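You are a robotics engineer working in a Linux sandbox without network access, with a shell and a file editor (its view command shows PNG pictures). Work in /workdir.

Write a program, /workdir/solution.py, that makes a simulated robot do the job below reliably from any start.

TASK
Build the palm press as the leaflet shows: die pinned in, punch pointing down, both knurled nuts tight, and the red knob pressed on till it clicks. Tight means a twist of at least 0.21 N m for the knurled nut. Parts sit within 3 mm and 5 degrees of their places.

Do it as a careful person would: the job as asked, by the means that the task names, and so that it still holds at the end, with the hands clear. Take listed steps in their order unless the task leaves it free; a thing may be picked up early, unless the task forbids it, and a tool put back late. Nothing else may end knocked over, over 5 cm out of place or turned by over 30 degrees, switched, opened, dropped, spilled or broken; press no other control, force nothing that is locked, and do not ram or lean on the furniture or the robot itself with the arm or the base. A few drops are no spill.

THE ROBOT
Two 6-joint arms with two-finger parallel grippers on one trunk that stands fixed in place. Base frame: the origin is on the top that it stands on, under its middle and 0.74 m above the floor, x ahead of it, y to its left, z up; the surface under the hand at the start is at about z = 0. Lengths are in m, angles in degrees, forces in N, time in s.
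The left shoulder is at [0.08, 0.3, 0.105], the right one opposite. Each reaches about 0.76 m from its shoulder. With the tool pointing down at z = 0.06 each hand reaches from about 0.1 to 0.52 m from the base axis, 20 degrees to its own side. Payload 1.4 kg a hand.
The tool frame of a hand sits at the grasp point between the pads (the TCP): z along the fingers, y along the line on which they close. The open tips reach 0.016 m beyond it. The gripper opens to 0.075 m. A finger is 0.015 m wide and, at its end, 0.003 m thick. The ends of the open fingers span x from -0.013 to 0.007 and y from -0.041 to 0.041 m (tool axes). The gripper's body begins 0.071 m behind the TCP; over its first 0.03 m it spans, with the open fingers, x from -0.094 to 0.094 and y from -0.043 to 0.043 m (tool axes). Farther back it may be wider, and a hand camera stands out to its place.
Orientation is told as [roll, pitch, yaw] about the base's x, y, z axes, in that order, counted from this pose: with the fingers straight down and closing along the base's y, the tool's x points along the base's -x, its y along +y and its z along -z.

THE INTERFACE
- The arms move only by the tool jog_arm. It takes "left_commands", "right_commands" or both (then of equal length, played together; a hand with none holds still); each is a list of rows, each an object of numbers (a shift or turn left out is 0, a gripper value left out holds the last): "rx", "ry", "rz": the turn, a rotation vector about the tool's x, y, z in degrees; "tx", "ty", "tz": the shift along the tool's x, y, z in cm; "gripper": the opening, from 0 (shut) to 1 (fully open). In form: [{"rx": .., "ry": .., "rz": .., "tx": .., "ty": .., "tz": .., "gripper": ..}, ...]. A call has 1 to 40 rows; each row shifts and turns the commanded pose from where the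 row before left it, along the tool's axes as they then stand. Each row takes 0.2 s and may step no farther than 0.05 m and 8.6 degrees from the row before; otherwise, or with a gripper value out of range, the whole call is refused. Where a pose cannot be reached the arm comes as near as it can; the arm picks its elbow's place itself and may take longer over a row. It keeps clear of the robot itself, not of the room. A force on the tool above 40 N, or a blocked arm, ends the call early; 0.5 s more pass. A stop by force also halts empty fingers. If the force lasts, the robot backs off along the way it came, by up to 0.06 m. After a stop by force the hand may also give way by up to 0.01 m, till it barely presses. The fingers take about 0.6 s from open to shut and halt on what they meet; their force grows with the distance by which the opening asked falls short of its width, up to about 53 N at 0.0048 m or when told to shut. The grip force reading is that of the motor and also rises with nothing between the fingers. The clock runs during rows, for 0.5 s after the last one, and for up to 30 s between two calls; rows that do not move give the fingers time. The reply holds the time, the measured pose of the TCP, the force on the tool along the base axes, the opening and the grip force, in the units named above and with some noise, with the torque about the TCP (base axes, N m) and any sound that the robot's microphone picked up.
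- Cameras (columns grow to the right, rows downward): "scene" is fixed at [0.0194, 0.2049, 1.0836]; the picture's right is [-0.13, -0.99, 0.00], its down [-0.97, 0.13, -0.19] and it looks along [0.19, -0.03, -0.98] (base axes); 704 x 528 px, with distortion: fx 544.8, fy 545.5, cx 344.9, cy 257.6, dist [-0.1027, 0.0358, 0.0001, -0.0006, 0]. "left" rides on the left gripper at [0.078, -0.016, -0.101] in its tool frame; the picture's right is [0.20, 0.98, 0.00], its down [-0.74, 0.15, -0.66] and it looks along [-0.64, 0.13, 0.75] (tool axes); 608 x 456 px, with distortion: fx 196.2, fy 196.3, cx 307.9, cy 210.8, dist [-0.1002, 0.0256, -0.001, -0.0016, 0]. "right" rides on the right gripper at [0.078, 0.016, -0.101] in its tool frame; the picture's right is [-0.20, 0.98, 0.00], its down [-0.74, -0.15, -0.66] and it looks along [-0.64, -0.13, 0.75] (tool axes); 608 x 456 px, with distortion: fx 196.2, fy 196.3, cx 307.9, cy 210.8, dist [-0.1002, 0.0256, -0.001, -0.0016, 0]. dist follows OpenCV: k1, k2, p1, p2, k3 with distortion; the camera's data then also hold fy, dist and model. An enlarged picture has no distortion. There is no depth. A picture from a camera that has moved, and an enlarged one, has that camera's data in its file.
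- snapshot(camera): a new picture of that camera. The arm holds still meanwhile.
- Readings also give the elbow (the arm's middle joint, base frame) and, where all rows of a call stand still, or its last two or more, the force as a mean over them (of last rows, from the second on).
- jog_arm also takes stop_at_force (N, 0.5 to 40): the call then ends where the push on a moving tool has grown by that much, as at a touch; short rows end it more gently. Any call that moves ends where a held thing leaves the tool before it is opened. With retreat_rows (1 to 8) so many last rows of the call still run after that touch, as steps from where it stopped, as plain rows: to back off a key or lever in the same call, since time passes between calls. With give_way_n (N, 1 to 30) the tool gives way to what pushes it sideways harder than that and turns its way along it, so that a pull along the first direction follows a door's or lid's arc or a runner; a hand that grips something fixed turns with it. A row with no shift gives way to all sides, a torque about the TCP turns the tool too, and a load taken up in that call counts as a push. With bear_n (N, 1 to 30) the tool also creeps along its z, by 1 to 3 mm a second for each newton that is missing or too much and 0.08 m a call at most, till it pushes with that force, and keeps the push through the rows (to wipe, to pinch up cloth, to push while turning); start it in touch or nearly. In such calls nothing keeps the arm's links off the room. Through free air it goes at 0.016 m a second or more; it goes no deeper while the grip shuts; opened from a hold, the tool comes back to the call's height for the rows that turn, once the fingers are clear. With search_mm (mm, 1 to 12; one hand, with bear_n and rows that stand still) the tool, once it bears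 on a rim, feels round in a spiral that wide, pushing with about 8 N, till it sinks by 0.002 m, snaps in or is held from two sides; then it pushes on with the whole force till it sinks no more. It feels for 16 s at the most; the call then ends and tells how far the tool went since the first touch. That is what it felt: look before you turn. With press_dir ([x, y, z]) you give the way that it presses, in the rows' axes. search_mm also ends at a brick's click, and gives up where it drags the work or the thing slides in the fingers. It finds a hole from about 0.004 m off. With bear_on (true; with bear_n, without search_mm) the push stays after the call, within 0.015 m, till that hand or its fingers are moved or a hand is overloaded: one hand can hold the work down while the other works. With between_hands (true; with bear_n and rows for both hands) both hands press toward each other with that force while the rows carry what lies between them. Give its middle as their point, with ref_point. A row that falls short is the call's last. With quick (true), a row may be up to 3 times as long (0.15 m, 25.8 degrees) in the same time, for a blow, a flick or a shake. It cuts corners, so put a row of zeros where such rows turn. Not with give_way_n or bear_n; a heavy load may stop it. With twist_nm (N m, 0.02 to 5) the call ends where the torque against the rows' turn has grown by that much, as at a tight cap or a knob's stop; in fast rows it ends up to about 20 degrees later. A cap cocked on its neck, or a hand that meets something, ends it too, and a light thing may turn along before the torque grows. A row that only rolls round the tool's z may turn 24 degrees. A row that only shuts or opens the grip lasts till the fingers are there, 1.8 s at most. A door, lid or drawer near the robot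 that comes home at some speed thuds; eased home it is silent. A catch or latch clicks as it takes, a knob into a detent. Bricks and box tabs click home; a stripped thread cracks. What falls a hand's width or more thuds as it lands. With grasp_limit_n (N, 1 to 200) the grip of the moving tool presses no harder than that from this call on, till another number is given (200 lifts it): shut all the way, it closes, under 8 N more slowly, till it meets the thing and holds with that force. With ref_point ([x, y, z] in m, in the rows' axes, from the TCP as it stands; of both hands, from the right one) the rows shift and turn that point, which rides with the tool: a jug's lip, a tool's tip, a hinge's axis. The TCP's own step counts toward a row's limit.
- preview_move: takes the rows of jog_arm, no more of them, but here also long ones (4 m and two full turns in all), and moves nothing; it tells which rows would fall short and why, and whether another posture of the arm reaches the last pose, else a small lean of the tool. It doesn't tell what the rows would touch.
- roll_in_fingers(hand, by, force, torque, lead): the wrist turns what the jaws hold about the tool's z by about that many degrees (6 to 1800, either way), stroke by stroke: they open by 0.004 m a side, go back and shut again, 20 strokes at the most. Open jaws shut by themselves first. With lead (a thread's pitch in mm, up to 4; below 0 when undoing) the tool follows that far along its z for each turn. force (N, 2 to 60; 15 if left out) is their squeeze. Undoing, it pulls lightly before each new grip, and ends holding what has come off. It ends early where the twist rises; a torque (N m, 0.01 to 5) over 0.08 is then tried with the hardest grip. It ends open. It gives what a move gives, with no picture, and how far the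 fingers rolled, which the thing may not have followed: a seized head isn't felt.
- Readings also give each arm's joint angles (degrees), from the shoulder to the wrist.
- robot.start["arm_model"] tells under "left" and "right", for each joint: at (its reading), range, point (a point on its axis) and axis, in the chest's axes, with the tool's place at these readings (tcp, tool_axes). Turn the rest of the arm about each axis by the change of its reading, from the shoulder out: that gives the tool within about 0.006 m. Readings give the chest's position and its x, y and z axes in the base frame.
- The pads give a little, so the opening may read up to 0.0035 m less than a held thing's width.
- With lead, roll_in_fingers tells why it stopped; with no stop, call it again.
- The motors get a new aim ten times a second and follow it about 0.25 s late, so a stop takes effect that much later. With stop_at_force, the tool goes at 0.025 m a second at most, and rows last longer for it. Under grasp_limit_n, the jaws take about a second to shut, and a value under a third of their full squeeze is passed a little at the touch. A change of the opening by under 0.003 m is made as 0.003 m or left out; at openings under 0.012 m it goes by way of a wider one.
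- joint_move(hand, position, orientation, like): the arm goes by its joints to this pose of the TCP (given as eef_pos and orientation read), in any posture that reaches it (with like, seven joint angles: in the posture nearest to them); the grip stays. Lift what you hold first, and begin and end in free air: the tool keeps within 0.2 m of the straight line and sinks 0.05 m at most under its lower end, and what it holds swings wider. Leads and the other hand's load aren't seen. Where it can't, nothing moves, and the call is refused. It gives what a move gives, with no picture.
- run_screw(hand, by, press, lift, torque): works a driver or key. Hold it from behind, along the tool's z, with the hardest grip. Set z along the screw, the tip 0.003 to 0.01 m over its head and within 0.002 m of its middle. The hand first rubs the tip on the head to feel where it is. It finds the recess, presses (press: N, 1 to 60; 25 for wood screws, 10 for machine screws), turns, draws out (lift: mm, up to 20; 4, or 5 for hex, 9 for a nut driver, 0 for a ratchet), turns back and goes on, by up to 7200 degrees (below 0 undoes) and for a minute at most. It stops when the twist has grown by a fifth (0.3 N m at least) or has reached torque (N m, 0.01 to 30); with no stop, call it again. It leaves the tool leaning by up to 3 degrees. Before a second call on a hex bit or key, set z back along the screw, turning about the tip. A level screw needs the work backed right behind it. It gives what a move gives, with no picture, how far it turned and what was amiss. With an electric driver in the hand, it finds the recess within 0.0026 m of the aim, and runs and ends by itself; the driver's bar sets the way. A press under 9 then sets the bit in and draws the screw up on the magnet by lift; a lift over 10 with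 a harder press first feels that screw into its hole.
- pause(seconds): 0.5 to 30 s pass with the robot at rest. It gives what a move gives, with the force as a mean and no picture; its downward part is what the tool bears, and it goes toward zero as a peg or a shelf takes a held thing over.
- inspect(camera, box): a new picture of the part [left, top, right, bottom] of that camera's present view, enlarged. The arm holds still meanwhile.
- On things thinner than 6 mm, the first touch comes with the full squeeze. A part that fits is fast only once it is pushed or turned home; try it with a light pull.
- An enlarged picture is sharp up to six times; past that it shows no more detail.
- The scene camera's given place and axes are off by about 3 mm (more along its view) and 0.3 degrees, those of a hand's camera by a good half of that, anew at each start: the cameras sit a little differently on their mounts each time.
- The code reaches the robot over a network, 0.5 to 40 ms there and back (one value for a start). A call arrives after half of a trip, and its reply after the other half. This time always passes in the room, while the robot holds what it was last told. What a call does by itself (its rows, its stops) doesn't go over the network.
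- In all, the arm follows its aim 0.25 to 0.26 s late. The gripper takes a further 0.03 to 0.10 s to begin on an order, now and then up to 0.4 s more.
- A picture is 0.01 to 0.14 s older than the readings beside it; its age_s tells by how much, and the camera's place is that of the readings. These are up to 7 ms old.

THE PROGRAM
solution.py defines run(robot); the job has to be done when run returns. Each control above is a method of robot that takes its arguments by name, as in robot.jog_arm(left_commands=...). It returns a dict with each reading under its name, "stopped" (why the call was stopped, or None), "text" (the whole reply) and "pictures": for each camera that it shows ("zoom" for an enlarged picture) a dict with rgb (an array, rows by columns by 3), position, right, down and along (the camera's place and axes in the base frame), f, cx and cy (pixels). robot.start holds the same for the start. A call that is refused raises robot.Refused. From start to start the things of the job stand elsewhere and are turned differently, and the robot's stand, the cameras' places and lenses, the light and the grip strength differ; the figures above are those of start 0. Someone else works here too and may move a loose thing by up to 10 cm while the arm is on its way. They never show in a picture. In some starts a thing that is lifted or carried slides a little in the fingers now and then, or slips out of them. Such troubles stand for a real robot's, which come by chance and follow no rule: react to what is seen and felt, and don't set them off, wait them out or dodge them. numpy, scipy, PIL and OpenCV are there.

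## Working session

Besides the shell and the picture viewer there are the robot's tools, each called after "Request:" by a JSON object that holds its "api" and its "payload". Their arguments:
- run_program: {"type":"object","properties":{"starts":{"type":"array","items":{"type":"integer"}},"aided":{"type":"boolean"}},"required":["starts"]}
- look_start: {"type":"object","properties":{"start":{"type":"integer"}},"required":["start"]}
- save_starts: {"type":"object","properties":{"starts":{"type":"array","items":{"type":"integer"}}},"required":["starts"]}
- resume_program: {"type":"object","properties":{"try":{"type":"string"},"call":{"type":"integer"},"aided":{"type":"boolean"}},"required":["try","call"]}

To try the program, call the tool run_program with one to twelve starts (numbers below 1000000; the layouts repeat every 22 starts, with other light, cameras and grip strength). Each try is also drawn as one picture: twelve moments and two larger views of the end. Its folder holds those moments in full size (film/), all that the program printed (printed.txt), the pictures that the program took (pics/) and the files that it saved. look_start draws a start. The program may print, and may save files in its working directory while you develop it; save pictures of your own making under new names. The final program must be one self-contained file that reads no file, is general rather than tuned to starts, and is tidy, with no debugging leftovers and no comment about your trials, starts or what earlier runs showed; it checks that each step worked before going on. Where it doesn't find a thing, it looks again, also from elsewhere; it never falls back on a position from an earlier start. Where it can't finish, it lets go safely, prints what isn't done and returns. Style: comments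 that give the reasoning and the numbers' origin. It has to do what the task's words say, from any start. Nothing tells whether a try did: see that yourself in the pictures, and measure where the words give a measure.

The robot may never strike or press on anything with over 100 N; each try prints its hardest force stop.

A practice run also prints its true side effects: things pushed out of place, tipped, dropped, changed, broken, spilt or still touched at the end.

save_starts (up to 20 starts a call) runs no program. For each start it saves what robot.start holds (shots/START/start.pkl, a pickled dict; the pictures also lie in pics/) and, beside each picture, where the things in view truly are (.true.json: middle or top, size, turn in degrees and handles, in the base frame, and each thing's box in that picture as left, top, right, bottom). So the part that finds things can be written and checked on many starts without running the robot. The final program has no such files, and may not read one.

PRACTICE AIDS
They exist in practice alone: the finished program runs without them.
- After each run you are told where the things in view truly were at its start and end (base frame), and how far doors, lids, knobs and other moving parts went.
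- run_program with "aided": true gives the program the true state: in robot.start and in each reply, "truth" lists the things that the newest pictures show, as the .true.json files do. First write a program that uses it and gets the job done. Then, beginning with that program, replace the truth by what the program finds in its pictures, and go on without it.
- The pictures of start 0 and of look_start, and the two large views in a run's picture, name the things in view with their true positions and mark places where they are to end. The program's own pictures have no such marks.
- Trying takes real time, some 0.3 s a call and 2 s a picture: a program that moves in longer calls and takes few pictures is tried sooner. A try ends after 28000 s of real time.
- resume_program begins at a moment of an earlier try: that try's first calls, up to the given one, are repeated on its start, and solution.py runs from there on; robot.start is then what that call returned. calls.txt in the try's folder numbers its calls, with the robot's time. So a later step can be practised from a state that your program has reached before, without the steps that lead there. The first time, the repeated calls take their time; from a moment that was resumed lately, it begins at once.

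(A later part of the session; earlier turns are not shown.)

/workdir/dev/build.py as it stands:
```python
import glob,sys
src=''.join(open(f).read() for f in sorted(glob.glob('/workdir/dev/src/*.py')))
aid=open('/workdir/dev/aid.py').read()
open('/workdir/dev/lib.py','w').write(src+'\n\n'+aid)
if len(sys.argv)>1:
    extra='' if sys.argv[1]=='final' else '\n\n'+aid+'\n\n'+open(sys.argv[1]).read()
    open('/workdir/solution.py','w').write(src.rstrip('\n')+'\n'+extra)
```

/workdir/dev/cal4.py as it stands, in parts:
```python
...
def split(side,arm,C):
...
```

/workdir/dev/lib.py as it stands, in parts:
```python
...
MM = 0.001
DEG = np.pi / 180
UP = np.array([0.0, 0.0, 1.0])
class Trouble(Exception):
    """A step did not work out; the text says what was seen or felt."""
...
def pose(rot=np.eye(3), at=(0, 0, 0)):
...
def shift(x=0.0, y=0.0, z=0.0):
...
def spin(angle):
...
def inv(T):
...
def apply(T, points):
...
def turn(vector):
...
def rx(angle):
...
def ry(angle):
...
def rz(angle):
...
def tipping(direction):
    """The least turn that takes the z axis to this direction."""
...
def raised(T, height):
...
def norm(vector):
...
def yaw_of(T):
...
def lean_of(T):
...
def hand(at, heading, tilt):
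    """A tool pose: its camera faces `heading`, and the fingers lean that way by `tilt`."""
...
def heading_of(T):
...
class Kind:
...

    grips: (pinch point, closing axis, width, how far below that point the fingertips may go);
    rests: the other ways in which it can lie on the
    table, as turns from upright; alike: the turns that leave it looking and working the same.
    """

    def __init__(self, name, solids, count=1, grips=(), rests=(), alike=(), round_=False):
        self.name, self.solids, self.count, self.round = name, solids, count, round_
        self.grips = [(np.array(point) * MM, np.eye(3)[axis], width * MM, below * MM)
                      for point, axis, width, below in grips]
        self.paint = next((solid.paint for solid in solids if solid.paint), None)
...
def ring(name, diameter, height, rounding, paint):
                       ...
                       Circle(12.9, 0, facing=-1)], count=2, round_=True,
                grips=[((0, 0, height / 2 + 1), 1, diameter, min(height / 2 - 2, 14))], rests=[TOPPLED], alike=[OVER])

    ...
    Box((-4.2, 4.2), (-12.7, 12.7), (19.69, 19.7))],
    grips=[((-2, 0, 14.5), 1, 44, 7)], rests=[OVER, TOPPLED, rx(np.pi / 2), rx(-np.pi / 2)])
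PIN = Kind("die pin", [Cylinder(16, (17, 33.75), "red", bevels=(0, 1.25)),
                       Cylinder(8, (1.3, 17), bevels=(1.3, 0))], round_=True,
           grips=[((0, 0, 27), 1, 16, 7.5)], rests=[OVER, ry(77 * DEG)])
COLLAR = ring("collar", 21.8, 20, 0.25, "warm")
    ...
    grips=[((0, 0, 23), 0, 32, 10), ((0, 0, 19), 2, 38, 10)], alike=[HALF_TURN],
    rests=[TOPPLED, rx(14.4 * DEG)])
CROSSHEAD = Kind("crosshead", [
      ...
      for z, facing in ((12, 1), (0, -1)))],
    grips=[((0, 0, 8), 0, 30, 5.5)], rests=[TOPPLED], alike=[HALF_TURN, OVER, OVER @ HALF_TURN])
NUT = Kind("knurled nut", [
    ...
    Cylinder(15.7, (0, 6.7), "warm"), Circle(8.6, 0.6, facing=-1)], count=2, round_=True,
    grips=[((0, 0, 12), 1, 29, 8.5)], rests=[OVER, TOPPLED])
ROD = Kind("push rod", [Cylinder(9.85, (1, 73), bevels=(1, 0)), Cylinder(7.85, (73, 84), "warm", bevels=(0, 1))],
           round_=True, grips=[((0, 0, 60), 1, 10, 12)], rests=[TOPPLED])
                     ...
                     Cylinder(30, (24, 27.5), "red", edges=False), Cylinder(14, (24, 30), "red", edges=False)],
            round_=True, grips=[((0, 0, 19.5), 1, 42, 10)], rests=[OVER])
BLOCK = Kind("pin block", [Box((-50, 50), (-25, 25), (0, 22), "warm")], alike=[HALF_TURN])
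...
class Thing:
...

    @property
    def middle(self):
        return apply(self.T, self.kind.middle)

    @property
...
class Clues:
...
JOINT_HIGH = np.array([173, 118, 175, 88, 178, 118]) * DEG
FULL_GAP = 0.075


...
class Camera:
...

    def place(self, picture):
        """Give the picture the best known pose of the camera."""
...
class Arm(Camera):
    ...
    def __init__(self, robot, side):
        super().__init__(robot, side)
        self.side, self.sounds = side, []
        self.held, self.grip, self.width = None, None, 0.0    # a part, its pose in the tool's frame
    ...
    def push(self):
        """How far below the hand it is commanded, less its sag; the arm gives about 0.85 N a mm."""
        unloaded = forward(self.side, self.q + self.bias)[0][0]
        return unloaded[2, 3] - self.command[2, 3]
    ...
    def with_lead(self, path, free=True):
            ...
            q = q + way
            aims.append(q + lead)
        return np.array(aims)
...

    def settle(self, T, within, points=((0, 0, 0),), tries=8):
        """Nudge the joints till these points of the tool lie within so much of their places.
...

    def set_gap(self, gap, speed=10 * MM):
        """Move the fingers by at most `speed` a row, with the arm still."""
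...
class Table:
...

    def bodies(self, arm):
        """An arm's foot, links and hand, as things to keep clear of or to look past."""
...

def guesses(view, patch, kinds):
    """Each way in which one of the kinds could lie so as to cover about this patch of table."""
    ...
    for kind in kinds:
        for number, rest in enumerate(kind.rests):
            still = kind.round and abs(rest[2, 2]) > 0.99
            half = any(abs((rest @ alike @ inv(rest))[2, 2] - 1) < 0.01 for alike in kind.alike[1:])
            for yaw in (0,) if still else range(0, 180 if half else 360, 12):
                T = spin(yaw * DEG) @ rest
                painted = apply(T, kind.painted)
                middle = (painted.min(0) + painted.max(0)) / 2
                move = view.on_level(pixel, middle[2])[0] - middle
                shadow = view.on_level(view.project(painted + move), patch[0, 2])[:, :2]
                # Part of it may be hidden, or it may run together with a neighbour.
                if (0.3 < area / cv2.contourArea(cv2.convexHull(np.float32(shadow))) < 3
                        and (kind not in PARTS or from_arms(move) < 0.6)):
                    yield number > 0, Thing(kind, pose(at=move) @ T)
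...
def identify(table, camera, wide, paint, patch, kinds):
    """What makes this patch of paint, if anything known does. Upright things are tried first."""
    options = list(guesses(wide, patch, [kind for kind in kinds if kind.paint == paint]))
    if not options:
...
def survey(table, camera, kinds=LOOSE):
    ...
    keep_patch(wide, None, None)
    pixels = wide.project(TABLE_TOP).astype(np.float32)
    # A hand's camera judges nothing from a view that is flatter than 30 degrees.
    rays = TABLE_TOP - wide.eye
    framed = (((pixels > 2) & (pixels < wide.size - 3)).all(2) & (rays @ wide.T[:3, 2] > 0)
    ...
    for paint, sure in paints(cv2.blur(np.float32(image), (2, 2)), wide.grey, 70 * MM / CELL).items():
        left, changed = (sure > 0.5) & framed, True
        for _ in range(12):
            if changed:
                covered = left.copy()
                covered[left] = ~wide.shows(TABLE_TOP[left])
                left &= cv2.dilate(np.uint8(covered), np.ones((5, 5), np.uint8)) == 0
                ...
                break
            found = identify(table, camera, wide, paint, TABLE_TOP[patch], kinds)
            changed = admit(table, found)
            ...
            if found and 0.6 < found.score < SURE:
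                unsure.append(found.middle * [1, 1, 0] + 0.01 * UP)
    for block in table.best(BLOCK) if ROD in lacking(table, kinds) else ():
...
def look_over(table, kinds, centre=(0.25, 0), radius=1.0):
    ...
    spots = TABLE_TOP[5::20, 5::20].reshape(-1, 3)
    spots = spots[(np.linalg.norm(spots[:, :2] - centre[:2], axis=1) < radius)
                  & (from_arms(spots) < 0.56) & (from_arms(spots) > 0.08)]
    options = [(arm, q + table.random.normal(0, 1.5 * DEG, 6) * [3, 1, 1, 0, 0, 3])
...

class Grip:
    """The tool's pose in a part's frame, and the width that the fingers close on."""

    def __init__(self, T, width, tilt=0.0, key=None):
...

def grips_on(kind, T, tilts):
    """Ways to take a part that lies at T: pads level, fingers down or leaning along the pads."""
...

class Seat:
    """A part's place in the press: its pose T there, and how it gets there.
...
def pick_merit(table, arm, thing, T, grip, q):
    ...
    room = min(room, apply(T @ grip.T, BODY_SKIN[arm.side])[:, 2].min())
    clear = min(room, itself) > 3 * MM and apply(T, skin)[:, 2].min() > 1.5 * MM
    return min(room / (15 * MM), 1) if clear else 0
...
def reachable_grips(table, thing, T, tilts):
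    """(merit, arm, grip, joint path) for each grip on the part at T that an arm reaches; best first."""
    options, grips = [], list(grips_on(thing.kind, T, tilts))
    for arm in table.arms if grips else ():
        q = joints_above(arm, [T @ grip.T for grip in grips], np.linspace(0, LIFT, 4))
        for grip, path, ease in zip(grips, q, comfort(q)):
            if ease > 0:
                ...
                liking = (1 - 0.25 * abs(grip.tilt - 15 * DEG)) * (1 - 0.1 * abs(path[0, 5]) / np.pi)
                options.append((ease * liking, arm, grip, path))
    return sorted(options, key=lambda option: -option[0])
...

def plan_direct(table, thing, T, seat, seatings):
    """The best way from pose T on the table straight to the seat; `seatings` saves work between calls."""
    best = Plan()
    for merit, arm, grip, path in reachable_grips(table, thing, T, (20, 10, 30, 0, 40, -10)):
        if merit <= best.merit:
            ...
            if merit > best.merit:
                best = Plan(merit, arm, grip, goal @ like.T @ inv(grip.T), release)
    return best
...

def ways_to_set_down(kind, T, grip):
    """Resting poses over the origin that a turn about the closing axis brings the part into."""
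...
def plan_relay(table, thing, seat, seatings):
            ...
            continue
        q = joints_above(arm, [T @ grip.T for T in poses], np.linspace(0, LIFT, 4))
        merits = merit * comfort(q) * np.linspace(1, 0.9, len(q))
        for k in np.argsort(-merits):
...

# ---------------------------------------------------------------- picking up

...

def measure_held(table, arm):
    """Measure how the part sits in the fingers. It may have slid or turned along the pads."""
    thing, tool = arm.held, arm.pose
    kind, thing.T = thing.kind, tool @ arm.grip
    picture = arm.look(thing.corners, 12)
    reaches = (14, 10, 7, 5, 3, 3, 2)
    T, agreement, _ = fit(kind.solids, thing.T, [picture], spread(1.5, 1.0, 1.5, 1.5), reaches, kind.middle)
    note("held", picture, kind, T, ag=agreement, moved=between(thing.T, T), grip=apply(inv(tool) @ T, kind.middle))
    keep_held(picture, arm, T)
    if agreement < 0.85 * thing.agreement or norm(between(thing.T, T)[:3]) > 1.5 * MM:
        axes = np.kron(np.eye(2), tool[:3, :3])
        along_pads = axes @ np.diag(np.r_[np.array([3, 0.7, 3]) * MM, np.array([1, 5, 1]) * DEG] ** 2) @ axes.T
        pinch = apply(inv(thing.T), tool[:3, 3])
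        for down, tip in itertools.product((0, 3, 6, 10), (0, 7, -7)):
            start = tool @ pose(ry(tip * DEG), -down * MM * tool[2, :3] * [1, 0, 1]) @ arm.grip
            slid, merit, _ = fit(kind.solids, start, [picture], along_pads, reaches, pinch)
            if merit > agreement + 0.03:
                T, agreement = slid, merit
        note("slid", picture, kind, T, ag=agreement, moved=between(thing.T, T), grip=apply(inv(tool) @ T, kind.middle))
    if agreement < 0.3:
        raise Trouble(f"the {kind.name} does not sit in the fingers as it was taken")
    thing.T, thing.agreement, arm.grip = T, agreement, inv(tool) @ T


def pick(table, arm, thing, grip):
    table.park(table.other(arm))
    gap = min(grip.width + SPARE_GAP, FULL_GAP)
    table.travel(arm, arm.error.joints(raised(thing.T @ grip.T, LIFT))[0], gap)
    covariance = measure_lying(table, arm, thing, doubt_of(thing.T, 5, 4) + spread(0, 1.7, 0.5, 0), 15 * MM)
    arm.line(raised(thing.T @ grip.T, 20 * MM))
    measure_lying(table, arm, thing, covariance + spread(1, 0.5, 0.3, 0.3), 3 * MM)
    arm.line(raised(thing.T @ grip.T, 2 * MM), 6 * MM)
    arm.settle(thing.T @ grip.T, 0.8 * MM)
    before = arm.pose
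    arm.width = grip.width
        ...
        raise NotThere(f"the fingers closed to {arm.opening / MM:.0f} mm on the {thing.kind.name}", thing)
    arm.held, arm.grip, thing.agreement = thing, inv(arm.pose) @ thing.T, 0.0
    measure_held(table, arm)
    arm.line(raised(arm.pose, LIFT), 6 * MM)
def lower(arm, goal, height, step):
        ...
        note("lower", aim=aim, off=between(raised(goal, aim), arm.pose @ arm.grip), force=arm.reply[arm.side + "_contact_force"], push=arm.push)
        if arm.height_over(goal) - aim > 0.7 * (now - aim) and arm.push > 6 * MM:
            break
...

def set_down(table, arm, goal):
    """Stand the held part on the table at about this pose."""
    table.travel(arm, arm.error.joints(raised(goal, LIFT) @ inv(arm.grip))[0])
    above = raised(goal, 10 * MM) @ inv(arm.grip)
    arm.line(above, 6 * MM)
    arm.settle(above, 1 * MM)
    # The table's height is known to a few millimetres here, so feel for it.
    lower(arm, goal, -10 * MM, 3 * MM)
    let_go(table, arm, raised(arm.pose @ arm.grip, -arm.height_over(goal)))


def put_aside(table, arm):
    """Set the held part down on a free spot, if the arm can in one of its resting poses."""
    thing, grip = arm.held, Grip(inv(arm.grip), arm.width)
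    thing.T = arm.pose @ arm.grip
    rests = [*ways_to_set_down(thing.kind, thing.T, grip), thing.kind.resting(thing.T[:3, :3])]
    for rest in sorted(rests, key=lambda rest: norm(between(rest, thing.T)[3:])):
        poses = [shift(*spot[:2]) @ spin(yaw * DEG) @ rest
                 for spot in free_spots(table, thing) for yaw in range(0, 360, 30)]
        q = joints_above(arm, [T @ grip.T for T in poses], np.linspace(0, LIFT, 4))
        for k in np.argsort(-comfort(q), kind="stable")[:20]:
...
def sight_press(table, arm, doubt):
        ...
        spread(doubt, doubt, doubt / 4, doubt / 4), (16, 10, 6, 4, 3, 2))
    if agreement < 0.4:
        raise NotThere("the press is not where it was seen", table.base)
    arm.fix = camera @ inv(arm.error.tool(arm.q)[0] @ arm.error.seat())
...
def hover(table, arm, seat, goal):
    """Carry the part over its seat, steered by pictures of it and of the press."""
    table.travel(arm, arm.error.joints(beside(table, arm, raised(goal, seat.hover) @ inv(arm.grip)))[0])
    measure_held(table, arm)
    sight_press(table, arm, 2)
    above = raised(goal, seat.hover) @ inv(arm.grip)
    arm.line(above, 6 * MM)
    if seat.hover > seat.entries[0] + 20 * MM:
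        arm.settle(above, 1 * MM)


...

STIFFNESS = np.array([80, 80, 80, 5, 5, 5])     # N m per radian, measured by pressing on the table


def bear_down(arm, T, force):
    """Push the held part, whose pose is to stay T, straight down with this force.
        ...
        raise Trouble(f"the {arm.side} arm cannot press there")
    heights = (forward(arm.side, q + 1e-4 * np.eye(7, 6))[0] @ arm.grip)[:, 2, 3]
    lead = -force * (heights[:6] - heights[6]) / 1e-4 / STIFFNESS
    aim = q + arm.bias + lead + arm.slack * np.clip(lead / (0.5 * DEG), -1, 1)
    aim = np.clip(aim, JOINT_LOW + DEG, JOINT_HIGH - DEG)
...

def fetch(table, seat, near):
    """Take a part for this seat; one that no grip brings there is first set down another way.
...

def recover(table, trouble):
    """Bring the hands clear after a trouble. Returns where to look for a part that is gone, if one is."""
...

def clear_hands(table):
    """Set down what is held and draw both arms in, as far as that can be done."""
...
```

```bash
cd /workdir/dev; cp -r src src_029; cat > e1.py <<'E'
from sub import *
# ---- things
sub('25','''    grips: (pinch point, closing axis, width, how far below that point the fingertips may go);
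    rests: the other ways in which it can lie on the
    table, as turns from upright; alike: the turns that leave it looking and working the same.
    """

    def __init__(self, name, solids, count=1, grips=(), rests=(), alike=(), round_=False):
        self.name, self.solids, self.count, self.round = name, solids, count, round_
''','''    grips: (pinch point, closing axis, width, how far below that point the fingertips may go);
    rests: the other ways in which it can lie, as turns from upright (the slanted ones follow from
    the two edges that then touch the table); alike: the turns that leave it looking and working
    the same; weight: in N, from its size and metal, where it is enough to bend the arm.
    """

    def __init__(self, name, solids, count=1, grips=(), rests=(), alike=(), round_=False, weight=0.0):
        self.name, self.solids, self.count, self.round, self.weight = name, solids, count, round_, weight
''')
sub('25','''                grips=[((0, 0, height / 2 + 1), 1, diameter, min(height / 2 - 2, 14))], rests=[TOPPLED], alike=[OVER])''',
'''                grips=[((0, 0, height / 2 + 1), 1, diameter, min(height / 2 - 2, 14)),
                       ((0, 0, height / 2), 2, height, 9)], rests=[TOPPLED], alike=[OVER])''')
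sub('25','''    grips=[((-2, 0, 14.5), 1, 44, 7)], rests=[OVER, TOPPLED, rx(np.pi / 2), rx(-np.pi / 2)])''',
'''    grips=[((-2, 0, 14.5), 1, 44, 7), ((-2, 0, 9), 1, 44, 7), ((-2, 0, 9.85), 2, 19.7, 7)],
    rests=[OVER, TOPPLED, rx(np.pi / 2), rx(-np.pi / 2)], weight=2.5)''')
sub('25','rests=[OVER, ry(77 * DEG)])','rests=[OVER, TOPPLED, ry(77 * DEG)])')
sub('25','rests=[TOPPLED, rx(14.4 * DEG)])','rests=[TOPPLED, rx(14.4 * DEG)], weight=1.7)')
sub('25','alike=[HALF_TURN, OVER, OVER @ HALF_TURN])','alike=[HALF_TURN, OVER, OVER @ HALF_TURN], weight=3.5)')
sub('25','rests=[OVER, TOPPLED])\nROD','rests=[OVER, TOPPLED, ry(44 * DEG)])\nROD')
sub('25','42, 10)], rests=[OVER])','42, 10)], rests=[OVER, TOPPLED, ry(56 * DEG)])')
# ---- arm
sub('40','FULL_GAP = 0.075\n','STIFFNESS = np.array([80, 80, 80, 5, 5, 5])     # N m per radian, measured by pressing on the table\nFULL_GAP = 0.075\n')
sub('80','STIFFNESS = np.array([80, 80, 80, 5, 5, 5])     # N m per radian, measured by pressing on the table\n\n\n','')
sub('45','''    @property
    def lead(self):
        return inverse(self.side, self.command)[0] - self.q
''','''    def lifting(self, q, force):
        """How far the commands have to lead the joints q to lift the held part with this force."""
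        heights = (forward(self.side, q + 1e-4 * np.eye(7, 6))[0] @ self.grip)[:, 2, 3]
        return force * (heights[:6] - heights[6]) / 1e-4 / STIFFNESS

    def bearing(self, q):
        """The lead that the held part's weight takes."""
        return self.lifting(q, self.held.kind.weight) if self.held else np.zeros(6)

    @property
    def lead(self):
        return inverse(self.side, self.command)[0] - self.q - self.bearing(self.q)
''')
sub('45','unloaded = forward(self.side, self.q + self.bias)[0][0]','unloaded = forward(self.side, self.q + self.bias + self.bearing(self.q))[0][0]')
sub('45','aims.append(q + lead)','aims.append(q + lead + self.bearing(q))')
sub('45','self.side, self.sounds = side, []','self.side, self.sounds, self.shunned = side, [], []')
between('45','    def settle(self','    def set_gap','''    def settle(self, T, within, points=((0, 0, 0),)):
        """Nudge the joints till these points of the tool lie within so much of their places.

        Friction leaves each nudge about 0.6 mm off at random, but the arm stays where it stops.
        An arm that is still 4 mm off after two nudges is up against something.
        """
        for nudge in range(8):
            off = np.linalg.norm((apply(self.pose, points) - apply(T, points)) * [1, 1, 0.6], axis=1).max()
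            if off < within:
                return
            if off > 4 * MM and nudge >= 2 and np.abs(self.lead - self.bias).max() > 2 * DEG:
                raise Trouble(f"the {self.side} hand is held {off / MM:.0f} mm off its aim")
            self.follow(self.joints(T))

''')
sub('80','''    heights = (forward(arm.side, q + 1e-4 * np.eye(7, 6))[0] @ arm.grip)[:, 2, 3]
    lead = -force * (heights[:6] - heights[6]) / 1e-4 / STIFFNESS
''','''    lead = arm.lifting(q, -force)
''')
# ---- table
sub('50','''    def bodies(self, arm):''','''    def floor(self, points):
        """The height of what lies under these points: the table, or the plate of the press."""
        if self.base is None:
            return np.zeros(np.shape(points)[:-1])
        plate = BASE.solids[0]
        inside = (np.abs(apply(inv(self.base.T), points)[..., :2]) < plate.high[:2]).all(-1)
        return inside * plate.high[2]

    def bodies(self, arm):''')
# ---- finding
sub('55','def guesses(view, patch, kinds):','def guesses(table, view, patch, kinds):')
sub('55','''        for number, rest in enumerate(kind.rests):
''','''        floors = (0, PLATE_TOP * MM) if kind in table.fallen else (0,)
        for (number, rest), floor in itertools.product(enumerate(kind.rests), floors):
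''')
sub('55','T = spin(yaw * DEG) @ rest\n','T = raised(spin(yaw * DEG) @ rest, floor)\n')
sub('55','[0] - middle\n                shadow = view.on_level(view.project(painted + move), patch[0, 2])[:, :2]','[0] - middle\n                shadow = view.on_level(view.project(painted + move), patch[:, 2].mean())[:, :2]')
sub('55','and (kind not in PARTS or from_arms(move) < 0.6)):','and (kind not in PARTS or from_arms(move) < 0.6 and abs(table.floor(move) - floor) < MM)):')
sub('55','guesses(wide, patch,','guesses(table, wide, patch,')
sub('55','''    pixels = wide.project(TABLE_TOP).astype(np.float32)
''','''    # What has fallen may lie on the plate of the press as well, so that is searched just over its top.
    ground = TABLE_TOP.copy()
    if table.fallen & set(kinds):
        ground[table.floor(ground) > 0, 2] = (PLATE_TOP + 1) * MM
    pixels = wide.project(ground).astype(np.float32)
''')
sub('55','rays = TABLE_TOP - wide.eye','rays = ground - wide.eye')
sub('55','''        left, changed = (sure > 0.5) & framed, True
''','''        left, changed = (sure > 0.5) & framed & ((paint != "green") | (table.floor(ground) == 0)), True
''')
sub('55','~wide.shows(TABLE_TOP[left])','~wide.shows(ground[left])')
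sub('55','paint, TABLE_TOP[patch], kinds)','paint, ground[patch], kinds)')
sub('55','unsure.append(found.middle * [1, 1, 0] + 0.01 * UP)','unsure.append(np.r_[found.middle[:2], table.floor(found.middle) + 12 * MM])')
sub('55','''    spots = spots[(np.linalg.norm(spots[:, :2] - centre[:2], axis=1) < radius)
''','''    spots = spots + np.outer(table.floor(spots) + 2 * MM, UP)
    spots = spots[(np.linalg.norm(spots[:, :2] - centre[:2], axis=1) < radius)
''')
# ---- handling
between('70','def grips_on(','class Seat:','''def closing_axes(kind, T, axis):
    """The directions, level or nearly, in which the fingers can close along this axis of a part at T."""
    if kind.round and not axis[2]:
        if abs(T[2, 2]) > 0.98:
            return [T[:3, :3] @ rz(angle * DEG) @ axis for angle in range(0, 360, 15)]
        across = np.cross(T[:3, 2], UP)
        return [across / norm(across), -across / norm(across)]
    return [T[:3, :3] @ axis * sense for sense in (1, -1) if abs(T[2, :3] @ axis) < 0.35]


def grips_on(kind, T, tilts, floor):
    """Ways to take a part that lies at T: pads level, fingers down or leaning along the pads."""
    floor = max(floor, apply(T, kind.corners)[:, 2].min())
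    for number, (point, axis, width, below) in enumerate(kind.grips):
        pinch = apply(T, point)
        for (way, closing), tilt in itertools.product(enumerate(closing_axes(kind, T, axis)), np.array(tilts) * DEG):
            rot = hand(pinch, np.arctan2(-closing[0], closing[1]), tilt)[:3, :3]
            rot = turn(np.cross(rot[:, 1], closing)) @ rot
            # The lowest corner of the 14 mm wide tips stays 2.5 mm over the table. Where that
            # leaves too little of the pads on a low part, the pinch moves toward that corner.
            drop = min(below, pinch[2] - floor - 2.5 * MM) - 7 * MM * abs(np.sin(tilt))
            depth = max(TIP_DEPTH - drop / np.cos(tilt), 0)
            aside = min(max(depth - 14 * MM, 0) / max(np.tan(abs(tilt)), 0.1), 5 * MM) * np.sign(tilt)
            grip = inv(T) @ pose(rot, pinch - rot @ [aside, 0, min(depth, 14 * MM)])
            # Grips that differ only by a turn of a round part serve alike at the other end.
            key = (number, *np.round(grip[2] * [20, 20, 20, 500]), round(norm(grip[:2, 3]) * 500),
                   0 if kind.round else way)
            yield Grip(grip, width, tilt, key)


''')
sub('70','clear = min(room, itself) > 3 * MM and apply(T, skin)[:, 2].min() > 1.5 * MM','clear = min(room, itself) > 2 * MM and apply(T, skin)[:, 2].min() > 1.5 * MM')
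sub('70','''    options, grips = [], list(grips_on(thing.kind, T, tilts))
''','''    options, grips = [], list(grips_on(thing.kind, T, tilts, table.floor(apply(T, thing.kind.middle))))
''')
sub('70','''                options.append((ease * liking, arm, grip, path))''','''                liking *= 0.1 ** sum(np.abs(path[0] - q).max() < 20 * DEG for q in arm.shunned)
                options.append((ease * liking, arm, grip, path))''')
sub('70','''        q = joints_above(arm, [T @ grip.T for grip in grips], np.linspace(0, LIFT, 4))
        for grip, path, ease in zip(grips, q, comfort(q)):''','''        paths = joints_above(arm, [T @ grip.T for grip in grips], np.linspace(0, LIFT, 4))
        for grip, path, ease in zip(grips, paths, comfort(paths)):''')
sub('70','''    for merit, arm, grip, path in reachable_grips(table, thing, T, (20, 10, 30, 0, 40, -10)):''','''    tilts = ANY_TILT if tipped(thing.kind, T) > 30 * DEG else range(-10, 41, 10)
    for merit, arm, grip, path in reachable_grips(table, thing, T, tilts):''')
sub('70','best = Plan(merit, arm, grip, goal @ like.T @ inv(grip.T), release)','best = Plan(merit, arm, grip, goal @ spin(yaw_of(like.T @ inv(grip.T)) * thing.kind.round), release)')
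sub('70','''

class Grip:''','''# The table lets the hand lean about 40 degrees to its back and 50 to the camera's side.
ANY_TILT = (-44, -37, -30, -20, -10, 0, 10, 20, 30, 40, 47, 54)


class Grip:''')
sub('70','''def plan_direct(''','''def tipped(kind, T):
    """How far a part is from upright; lying on a face that it is gripped by counts as worse."""
    on_grip_face = not kind.round and abs(T[2, :3] @ kind.grips[0][1]) > 0.7
    return min(lean_of(T @ alike) for alike in kind.alike) + 45 * DEG * on_grip_face


def plan_direct(''')
between('70','def ways_to_set_down(','# ---------------------------------------------------------------- picking up','''def ways_to_set_down(arm, kind, T, grip):
    """Poses over the origin that a turn about the closing axis brings the part into.

    Yields (merit, the rest, the pose to let go at). Where the hand would meet the table first, the
    part is let go a little short of its rest or a few millimetres over it, and settles by itself.
    """
    closing, skin = grip.T[:3, 1], apply(grip.T, hand_skin(arm.side, grip.width + LET_GO))
    ups = [(rest @ alike)[2, :3] for rest, alike in itertools.product(kind.rests, kind.alike)]
    if kind.round and abs(closing[2]) < 0.5:
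        ups = [np.cross(closing, UP) * side * norm(up[:2]) + up[2] * UP for up in ups for side in (1, -1)]
    elif kind.round:
        ups = [T[2, :3]]
    for k, up in enumerate(ups):
        if abs(up @ closing) > 0.1 or any(up @ earlier > 0.99 for earlier in ups[:k]):
            continue
        rot, options = tipping(T[:3, :3] @ up).T @ T[:3, :3], []
        for short in (0, 8, -8, 16, -16):
            goal = kind.resting(rot @ turn(closing * short * DEG))
            drop = max(3 * MM - apply(goal, skin)[:, 2].min(), 0)
            options.append((1 - abs(short) / 40 - drop / (20 * MM), kind.resting(rot), raised(goal, drop)))
        merit, rest, goal = max(options, key=lambda option: option[0])
        # The pin and the rod stand on a few millimetres, so they are not stood up from lying.
        stood_up = kind in (PIN, ROD) and up[2] > 0.9 and T[2, 2] < 0.9
        if merit > 0.2 and (goal @ grip.T)[2, 2] < -0.5 and not stood_up:
            yield merit, rest, goal


def placings(spots):
    return [shift(*spot[:2]) @ spin(yaw * DEG) for spot in spots for yaw in range(0, 360, 30)]


def plan_relay(table, thing, seat, seatings):
    """A place and pose on the table from which the part can be seated, or else stands more upright."""
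    kind, best, tried = thing.kind, Plan(), {}
    places, now = placings(free_spots(table, thing)), tipped(kind, thing.T)
    options = []
    for merit, arm, grip, path in reachable_grips(table, thing, thing.T, ANY_TILT)[:120]:
        merit *= pick_merit(table, arm, thing, thing.T, grip, path)
        for ease, rest, goal in ways_to_set_down(arm, kind, thing.T, grip) if merit and places else ():
            if tipped(kind, rest) < now + 15 * DEG:
                options.append((merit * ease, arm, grip, rest, goal))
    for merit, arm, grip, rest, goal in sorted(options, key=lambda option: -option[0]):
        # Without a way on to the seat, a move is still worth something if it rights the part,
        # and a little if it only gives the fingers more room.
        anyway = 0.1 if tipped(kind, rest) < now - 35 * DEG else 0.002
        q = joints_above(arm, [place @ goal @ grip.T for place in places], np.linspace(0, LIFT, 4))
        merits, looked = merit * comfort(q) * np.linspace(1, 0.9, len(q)), 0
        for k in np.argsort(-merits):
            if merits[k] * (1 if len(tried) < 40 else anyway) <= best.merit or looked >= 6:
                break
            value = merits[k] * pick_merit(table, arm, thing, places[k] @ goal, grip, q[k])
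            if value > best.merit:
                name, looked = tuple(np.round((places[k] @ rest)[:3].ravel(), 2)), looked + 1
                if name not in tried and len(tried) < 40:
                    tried[name] = plan_direct(table, thing, places[k] @ rest, seat, seatings).merit
                value *= max(min(tried.get(name, 0) / 0.5, 1), anyway)
                if value > best.merit:
                    best = Plan(value, arm, grip, places[k] @ goal)
                if value > 0.7 * merit:
                    return best
    return best


''')
between('70','def measure_held(','def pick(','''def measure_held(table, arm):
    """Measure how the part sits in the fingers. It may have slid or turned along the pads."""
    thing, tool = arm.held, arm.pose
    kind, thing.T = thing.kind, tool @ arm.grip
    if kind is SPRING:
        # From this near its coils would be taken for its rims. The pads centre it, and its
        # bore leaves 2.5 mm of play on the stud for what it may slide.
        arm.grip = shift(y=-apply(arm.grip, kind.middle)[1]) @ arm.grip
        return
    picture = arm.look(thing.corners, 12)
    picture.hiders += [(other.kind.solids, other.T) for other in table.things if other.built]
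    reaches = (14, 10, 7, 5, 3, 3, 2)
    T, agreement, _ = fit(kind.solids, thing.T, [picture], spread(1.5, 1.0, 1.5, 1.5), reaches, kind.middle)
    note("held", picture, kind, T, ag=agreement, moved=between(thing.T, T), grip=apply(inv(tool) @ T, kind.middle))
    keep_held(picture, arm, T)
    expected = thing.agreement or 0.6
    if agreement < 0.85 * expected or norm(between(thing.T, T)[:3]) > 1.5 * MM:
        axes = np.kron(np.eye(2), tool[:3, :3])
        along_pads = axes @ np.diag(np.r_[np.array([3, 0.7, 3]) * MM, np.array([1, 5, 1]) * DEG] ** 2) @ axes.T
        pinch, to_beat = apply(inv(thing.T), tool[:3, 3]), agreement + 0.08
        for tip, down in itertools.product((0, 7, -7, 15, -15, 24, -24), (0, 3, 6, 10)):
            if abs(tip) > 10 and agreement > 0.8 * expected:
                break
            start = tool @ pose(ry(tip * DEG), -down * MM * tool[2, :3] * [1, 0, 1]) @ arm.grip
            slid, merit, _ = fit(kind.solids, start, [picture], along_pads, reaches, pinch)
            if merit > max(to_beat, agreement + 0.02):
                T, agreement = slid, merit
        note("slid", picture, kind, T, ag=agreement, moved=between(thing.T, T), grip=apply(inv(tool) @ T, kind.middle))
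    if agreement < max(0.3, 0.45 * expected):
        raise Trouble(f"the {kind.name} does not sit in the fingers as it was taken")
    thing.T, thing.agreement, arm.grip = T, agreement, inv(tool) @ T


''')
sub('70','''    arm.held, arm.grip, thing.agreement = thing, inv(arm.pose) @ thing.T, 0.0
''','''    arm.held, arm.grip, thing.agreement, thing.score = thing, inv(arm.pose) @ thing.T, 0.0, 2.0
''')
sub('70','''        if arm.height_over(goal) - aim > 0.7''','''        astray = norm(between(goal, arm.pose @ arm.grip)[:2])
        if astray > 6 * MM:
            raise Trouble(f"the {arm.held.kind.name} is pushed {astray / MM:.0f} mm aside")
        if arm.height_over(goal) - aim > 0.7''')
between('70','    rests = [*ways_to_set_down','        q = joints_above(arm, [T @ grip.T for T in poses], np.linspace(0, LIFT, 4))\n        for k in np.argsort(-comfort(q), kind','''    goals = [goal for _, _, goal in ways_to_set_down(arm, thing.kind, thing.T, grip)]
    goals.sort(key=lambda goal: tipped(thing.kind, goal))
    for goal in [*goals, thing.kind.resting(thing.T[:3, :3])]:
        poses = [place @ goal for place in placings(free_spots(table, thing))]
''')
sub('70','''    if agreement < 0.4:
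        raise NotThere("the press is not''','''    # Built-in parts cover much of the base; few edges suffice if they lie just where they should.
    moved = norm(apply(arm.view().T @ inv(camera), table.base.middle) - table.base.middle)
    if agreement < (0.25 if moved < 2 * doubt * MM else 0.4):
        raise NotThere("the press is not''')
sub('70','''    table.travel(arm, arm.error.joints(beside(table, arm, raised(goal, seat.hover) @ inv(arm.grip)))[0])
    measure_held(table, arm)
    sight_press(table, arm, 2)
    above = raised(goal, seat.hover) @ inv(arm.grip)
    arm.line(above, 6 * MM)
    if seat.hover > seat.entries[0] + 20 * MM:
        arm.settle(above, 1 * MM)
''','''    waiting = beside(table, arm, raised(goal, seat.hover) @ inv(arm.grip))
    table.travel(arm, arm.error.joints(waiting)[0])
    arm.settle(waiting, 2.5 * MM)
    measure_held(table, arm)
    sight_press(table, arm, 2)
    above = raised(goal, seat.hover) @ inv(arm.grip)
    arm.line(above, 6 * MM)
    arm.settle(above, 1 * MM if seat.hover > seat.entries[0] + 20 * MM else 2.5 * MM)
''')
E
python3 e1.py && python3 build.py && python3 -c "import lib"; grep -n "def test\|ways_to_set_down" src/*.py
```

```text
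src/70_handling.py:179:def ways_to_set_down(arm, kind, T, grip):
src/70_handling.py:217:        for ease, rest, goal in ways_to_set_down(arm, kind, thing.T, grip) if merit and places else ():
src/70_handling.py:367:    goals = [goal for _, _, goal in ways_to_set_down(arm, thing.kind, thing.T, grip)]
```

```bash
cd /workdir/dev; cat > e2.py <<'E'
from sub import *
between('90','def fetch(','def place(','''def take(table, plan, thing):
    """Pick the part; a posture in which that went wrong is avoided from then on."""
    posture = plan.arm.error.joints(thing.T @ plan.grip.T)[0]
    try:
        pick(table, plan.arm, thing, plan.grip)
    except Trouble as trouble:
        if not isinstance(trouble, NotThere):
            plan.arm.shunned.append(posture)
        raise


def fetch(table, seat, near):
    """Take a part for this seat; one that no grip brings there is first set down another way.

    Returns the arm and the planned pose in the press.
    """
    for _ in range(6):
        loose, seatings = loose_ones(table, seat.kind, near), {}
        plan, thing = max(((plan_direct(table, thing, thing.T, seat, seatings), thing) for thing in loose),
                          key=lambda pair: pair[0].merit)
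        relay = Plan()
        if plan.merit < 0.12:
            relay, other = max(((plan_relay(table, thing, seat, seatings), thing) for thing in loose),
                               key=lambda pair: pair[0].merit)
        for p, t in [(plan, thing)] + ([(relay, other)] if relay.merit else []): note("=====plan" if p is plan else "=====relay", kind=seat.kind, merit=p.merit * 1000, at=t.middle, lean=round(lean_of(t.T) / DEG), how=p.arm and (p.arm.side, p.grip.key[0], round(p.grip.tilt / DEG), round(heading_of(t.T @ p.grip.T) / DEG), round(tilt_of(p.goal @ p.grip.T) / DEG), round(heading_of(p.goal @ p.grip.T) / DEG), round(lean_of(p.goal) / DEG)), release=p.release)
        if plan.merit > 0.3 * relay.merit:
            take(table, plan, thing)
            return plan.arm, plan.goal
        if not relay.merit:
            break
        take(table, relay, other)
        near = set_down(table, relay.arm, relay.goal)
    raise NotThere(f"no grip brings the {seat.kind.name} to its place", thing)


''')
between('70','def set_down(','def put_aside(','''def set_down(table, arm, goal):
    """Put the held part on the table at about this pose.

    Unless it stands upright there, it may still roll or tip; then it is forgotten, and the place
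    where to look for it is returned.
    """
    thing = arm.held
    table.travel(arm, arm.error.joints(raised(goal, LIFT) @ inv(arm.grip))[0])
    above = raised(goal, 10 * MM) @ inv(arm.grip)
    arm.line(above, 6 * MM)
    arm.settle(above, 1.5 * MM)
    # The table's height is known to a few millimetres here, so feel for it.
    lower(arm, goal, -10 * MM, 3 * MM)
    let_go(table, arm, raised(arm.pose @ arm.grip, -arm.height_over(goal)))
    if tipped(thing.kind, goal) < 3 * DEG and abs(thing.corners[:, 2].min()) < 3 * MM:
        return None
    return table.lose(thing, thing.middle)


''')
sub('50','''    def floor(self, points):''','''    def lose(self, thing, near):
        """Forget a part that has fallen or tipped near this point, which is returned."""
        self.things.remove(thing)
        self.fallen.add(thing.kind)
        return near

    def floor(self, points):''')
between('90','def recover(','def clear_hands(','''def fell_home(table, seat, near):
    """Whether a part that slipped out right over its seat has dropped into it."""
    if near is None or seat.kind in (NUT, KNOB) or norm(near[:2] - seat.T[:2, 3]) > 25 * MM:
        return False
    thing = Thing(seat.kind, seat.T)
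    table.things.append(thing)
    try:
        confirm(table, min(table.arms, key=lambda arm: norm(arm.pose[:3, 3] - near)), thing, seat.T)
    except NotThere:
        table.things.remove(thing)
        return False
    return True


def recover(table, trouble):
    """Bring the hands clear after a trouble. Returns where to look for a part that is gone, if one is."""
    near = None
    if isinstance(trouble, NotThere) and trouble.thing is not table.base:
        near = trouble.thing.middle
        table.things.remove(trouble.thing)
    for arm in table.arms:
        if arm.held and not arm.holding:
            near = table.lose(arm.held, apply(arm.pose @ arm.grip, arm.held.kind.middle))
            arm.held = None
        if table.clearance(arm, arm.q, arm.opening, table.standing(), arm.load)[0] < 15 * MM or arm.pose[2, 3] < 0.1:
            arm.go_slack()
            if not arm.held:
                arm.set_gap(max(arm.opening, arm.width + LET_GO))
            table.withdraw(arm)
    return near


def build_in(table, seat):
    """One step of the leaflet, tried again after whatever went wrong."""
    near, misses, trouble = None, 0, None
    if seat.kind is KNOB:
        # The rod has play in its socket, so the knob goes to where its tip was seen.
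        seat.T[:2, 3] = apply(table.best(ROD)[0].T, (0, 0, 85 * MM))[:2]
    for _ in range(12):
        try:
            if trouble:
                last, trouble = trouble, None
                near, misses = recover(table, last), misses + 1
                if fell_home(table, seat, near):
                    return
            arm, planned = next((arm for arm in table.arms if arm.held), None), []
            if arm is None:
                arm, goal = fetch(table, seat, near)
                planned, misses = [goal], 0
            merit, goal, release = plan_seating(table, arm, seat, Grip(inv(arm.grip), arm.width), arm.held, planned)
            note("seating", merit=merit * 1000, release=release)
            if merit and misses < 2:
                return place(table, arm, seat, goal, release)
            near = put_aside(table, arm)
        except Trouble as error:
            print(f"Trouble with the {seat.kind.name}: {error}.")
            note("TROUBLE", why=str(error))
            trouble = error
    if trouble:
        recover(table, trouble)
    raise Trouble(f"the {seat.kind.name} could not be built in")


''')
sub('70','''    measure_held(table, arm)
    arm.line(raised(arm.pose, LIFT), 6 * MM)''','''    measure_held(table, arm)
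    arm.line(raised(arm.pose, LIFT), 6 * MM)
    if not arm.holding:
        raise Trouble(f"the {thing.kind.name} stayed behind")''')
E
python3 e2.py && python3 build.py && cat > o_relay.py <<'E'
from lib import *
class N: n=0
NOTE['robot']=N()
import sys
run=sys.argv[1];kinds=sys.argv[2].split(',')
fs=sorted(int(f[:-4]) for f in os.listdir('/workdir/runs/%s/st'%run))
rng=np.random.default_rng(1)
for f in fs:
    tb,num=load_state(run,f);seat=seats_of(tb)[num];kind=seat.kind
    if num in(3,5,8,11) or not any(k in kind.name for k in kinds): continue
    for a in tb.arms: a.q=np.r_[-25*DEG,LIFTED,0]
    thing=[t for t in tb.best(kind) if not t.built][0]
    for r,rest in enumerate(kind.rests):
      for trial in range(int(sys.argv[3])):
        for _ in range(100):
            p=np.array([rng.uniform(.15,.42),rng.uniform(-.35,.35),.01])
            if nearest(p[None,None],tb.standing(thing)+FIXTURES,.2)[0]>kind.radius+.012: break
        thing.T=shift(*p[:2])@spin(rng.uniform(0,7))@rest;s='';t0=time.time()
        for k in range(5):
            c={};plan=plan_direct(tb,thing,thing.T,seat,c);rel=plan_relay(tb,thing,seat,c) if plan.merit<.12 else Plan()
            if plan.merit>.3*rel.merit: s+=' SEAT %.2f g%d t%d>%d rel%d'%(plan.merit,plan.grip.key[0],plan.grip.tilt/DEG,round(np.arccos(-(plan.goal@plan.grip.T)[2,2])/DEG),plan.release*1000);break
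            if not rel.merit: s+=' NONE';break
            g=rel.goal;up=g[2,:3]
            s+=' relay %.3f g%d t%d>%d lean%d drop%d;'%(rel.merit,rel.grip.key[0],rel.grip.tilt/DEG,round(tilt_of(g@rel.grip.T)/DEG),round(lean_of(g)/DEG),round(apply(g,kind.corners)[:,2].min()*1000))
            rs=[x[1] for x in ways_to_set_down(rel.arm,kind,g,rel.grip)];x=min(rs,key=lambda x:norm(x[2,:3]-up));thing.T=shift(*apply(g,kind.middle)[:2])@x
        print(kind.name,r,'lean',round(lean_of(rest)/DEG),p[:2],s,'%.0fs'%(time.time()-t0),flush=True)
E
(timeout 500 python3 o_relay.py 029_start46 die,collar,spring,spacer 3 > /tmp/r1.txt 2>&1 &  timeout 500 python3 o_relay.py 029_start46 ram,cross,nut,rod,knob 3 > /tmp/r2.txt 2>&1; wait); cat /tmp/r1.txt /tmp/r2.txt
```

```text
Traceback (most recent call last):
  File "/workdir/dev/o_relay.py", line 20, in <module>
    c={};plan=plan_direct(tb,thing,thing.T,seat,c);rel=plan_relay(tb,thing,seat,c) if plan.merit<.12 else Plan()
              ~~~~~~~~~~~^^^^^^^^^^^^^^^^^^^^^^^^^
  File "/workdir/dev/lib.py", line 1670, in plan_direct
    for merit, arm, grip, path in reachable_grips(table, thing, T, tilts):
                                  ~~~~~~~~~~~~~~~^^^^^^^^^^^^^^^^^^^^^^^^
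  File "/workdir/dev/lib.py", line 1648, in reachable_grips
    liking *= 0.1 ** sum(np.abs(path[0] - q).max() < 20 * DEG for q in arm.shunned)
                                                                       ^^^^^^^^^^^
AttributeError: 'Arm' object has no attribute 'shunned'
Traceback (most recent call last):
  File "/workdir/dev/o_relay.py", line 20, in <module>
    c={};plan=plan_direct(tb,thing,thing.T,seat,c);rel=plan_relay(tb,thing,seat,c) if plan.merit<.12 else Plan()
              ~~~~~~~~~~~^^^^^^^^^^^^^^^^^^^^^^^^^
  File "/workdir/dev/lib.py", line 1670, in plan_direct
    for merit, arm, grip, path in reachable_grips(table, thing, T, tilts):
                                  ~~~~~~~~~~~~~~~^^^^^^^^^^^^^^^^^^^^^^^^
  File "/workdir/dev/lib.py", line 1648, in reachable_grips
    liking *= 0.1 ** sum(np.abs(path[0] - q).max() < 20 * DEG for q in arm.shunned)
                                                                       ^^^^^^^^^^^
AttributeError: 'Arm' object has no attribute 'shunned'
```

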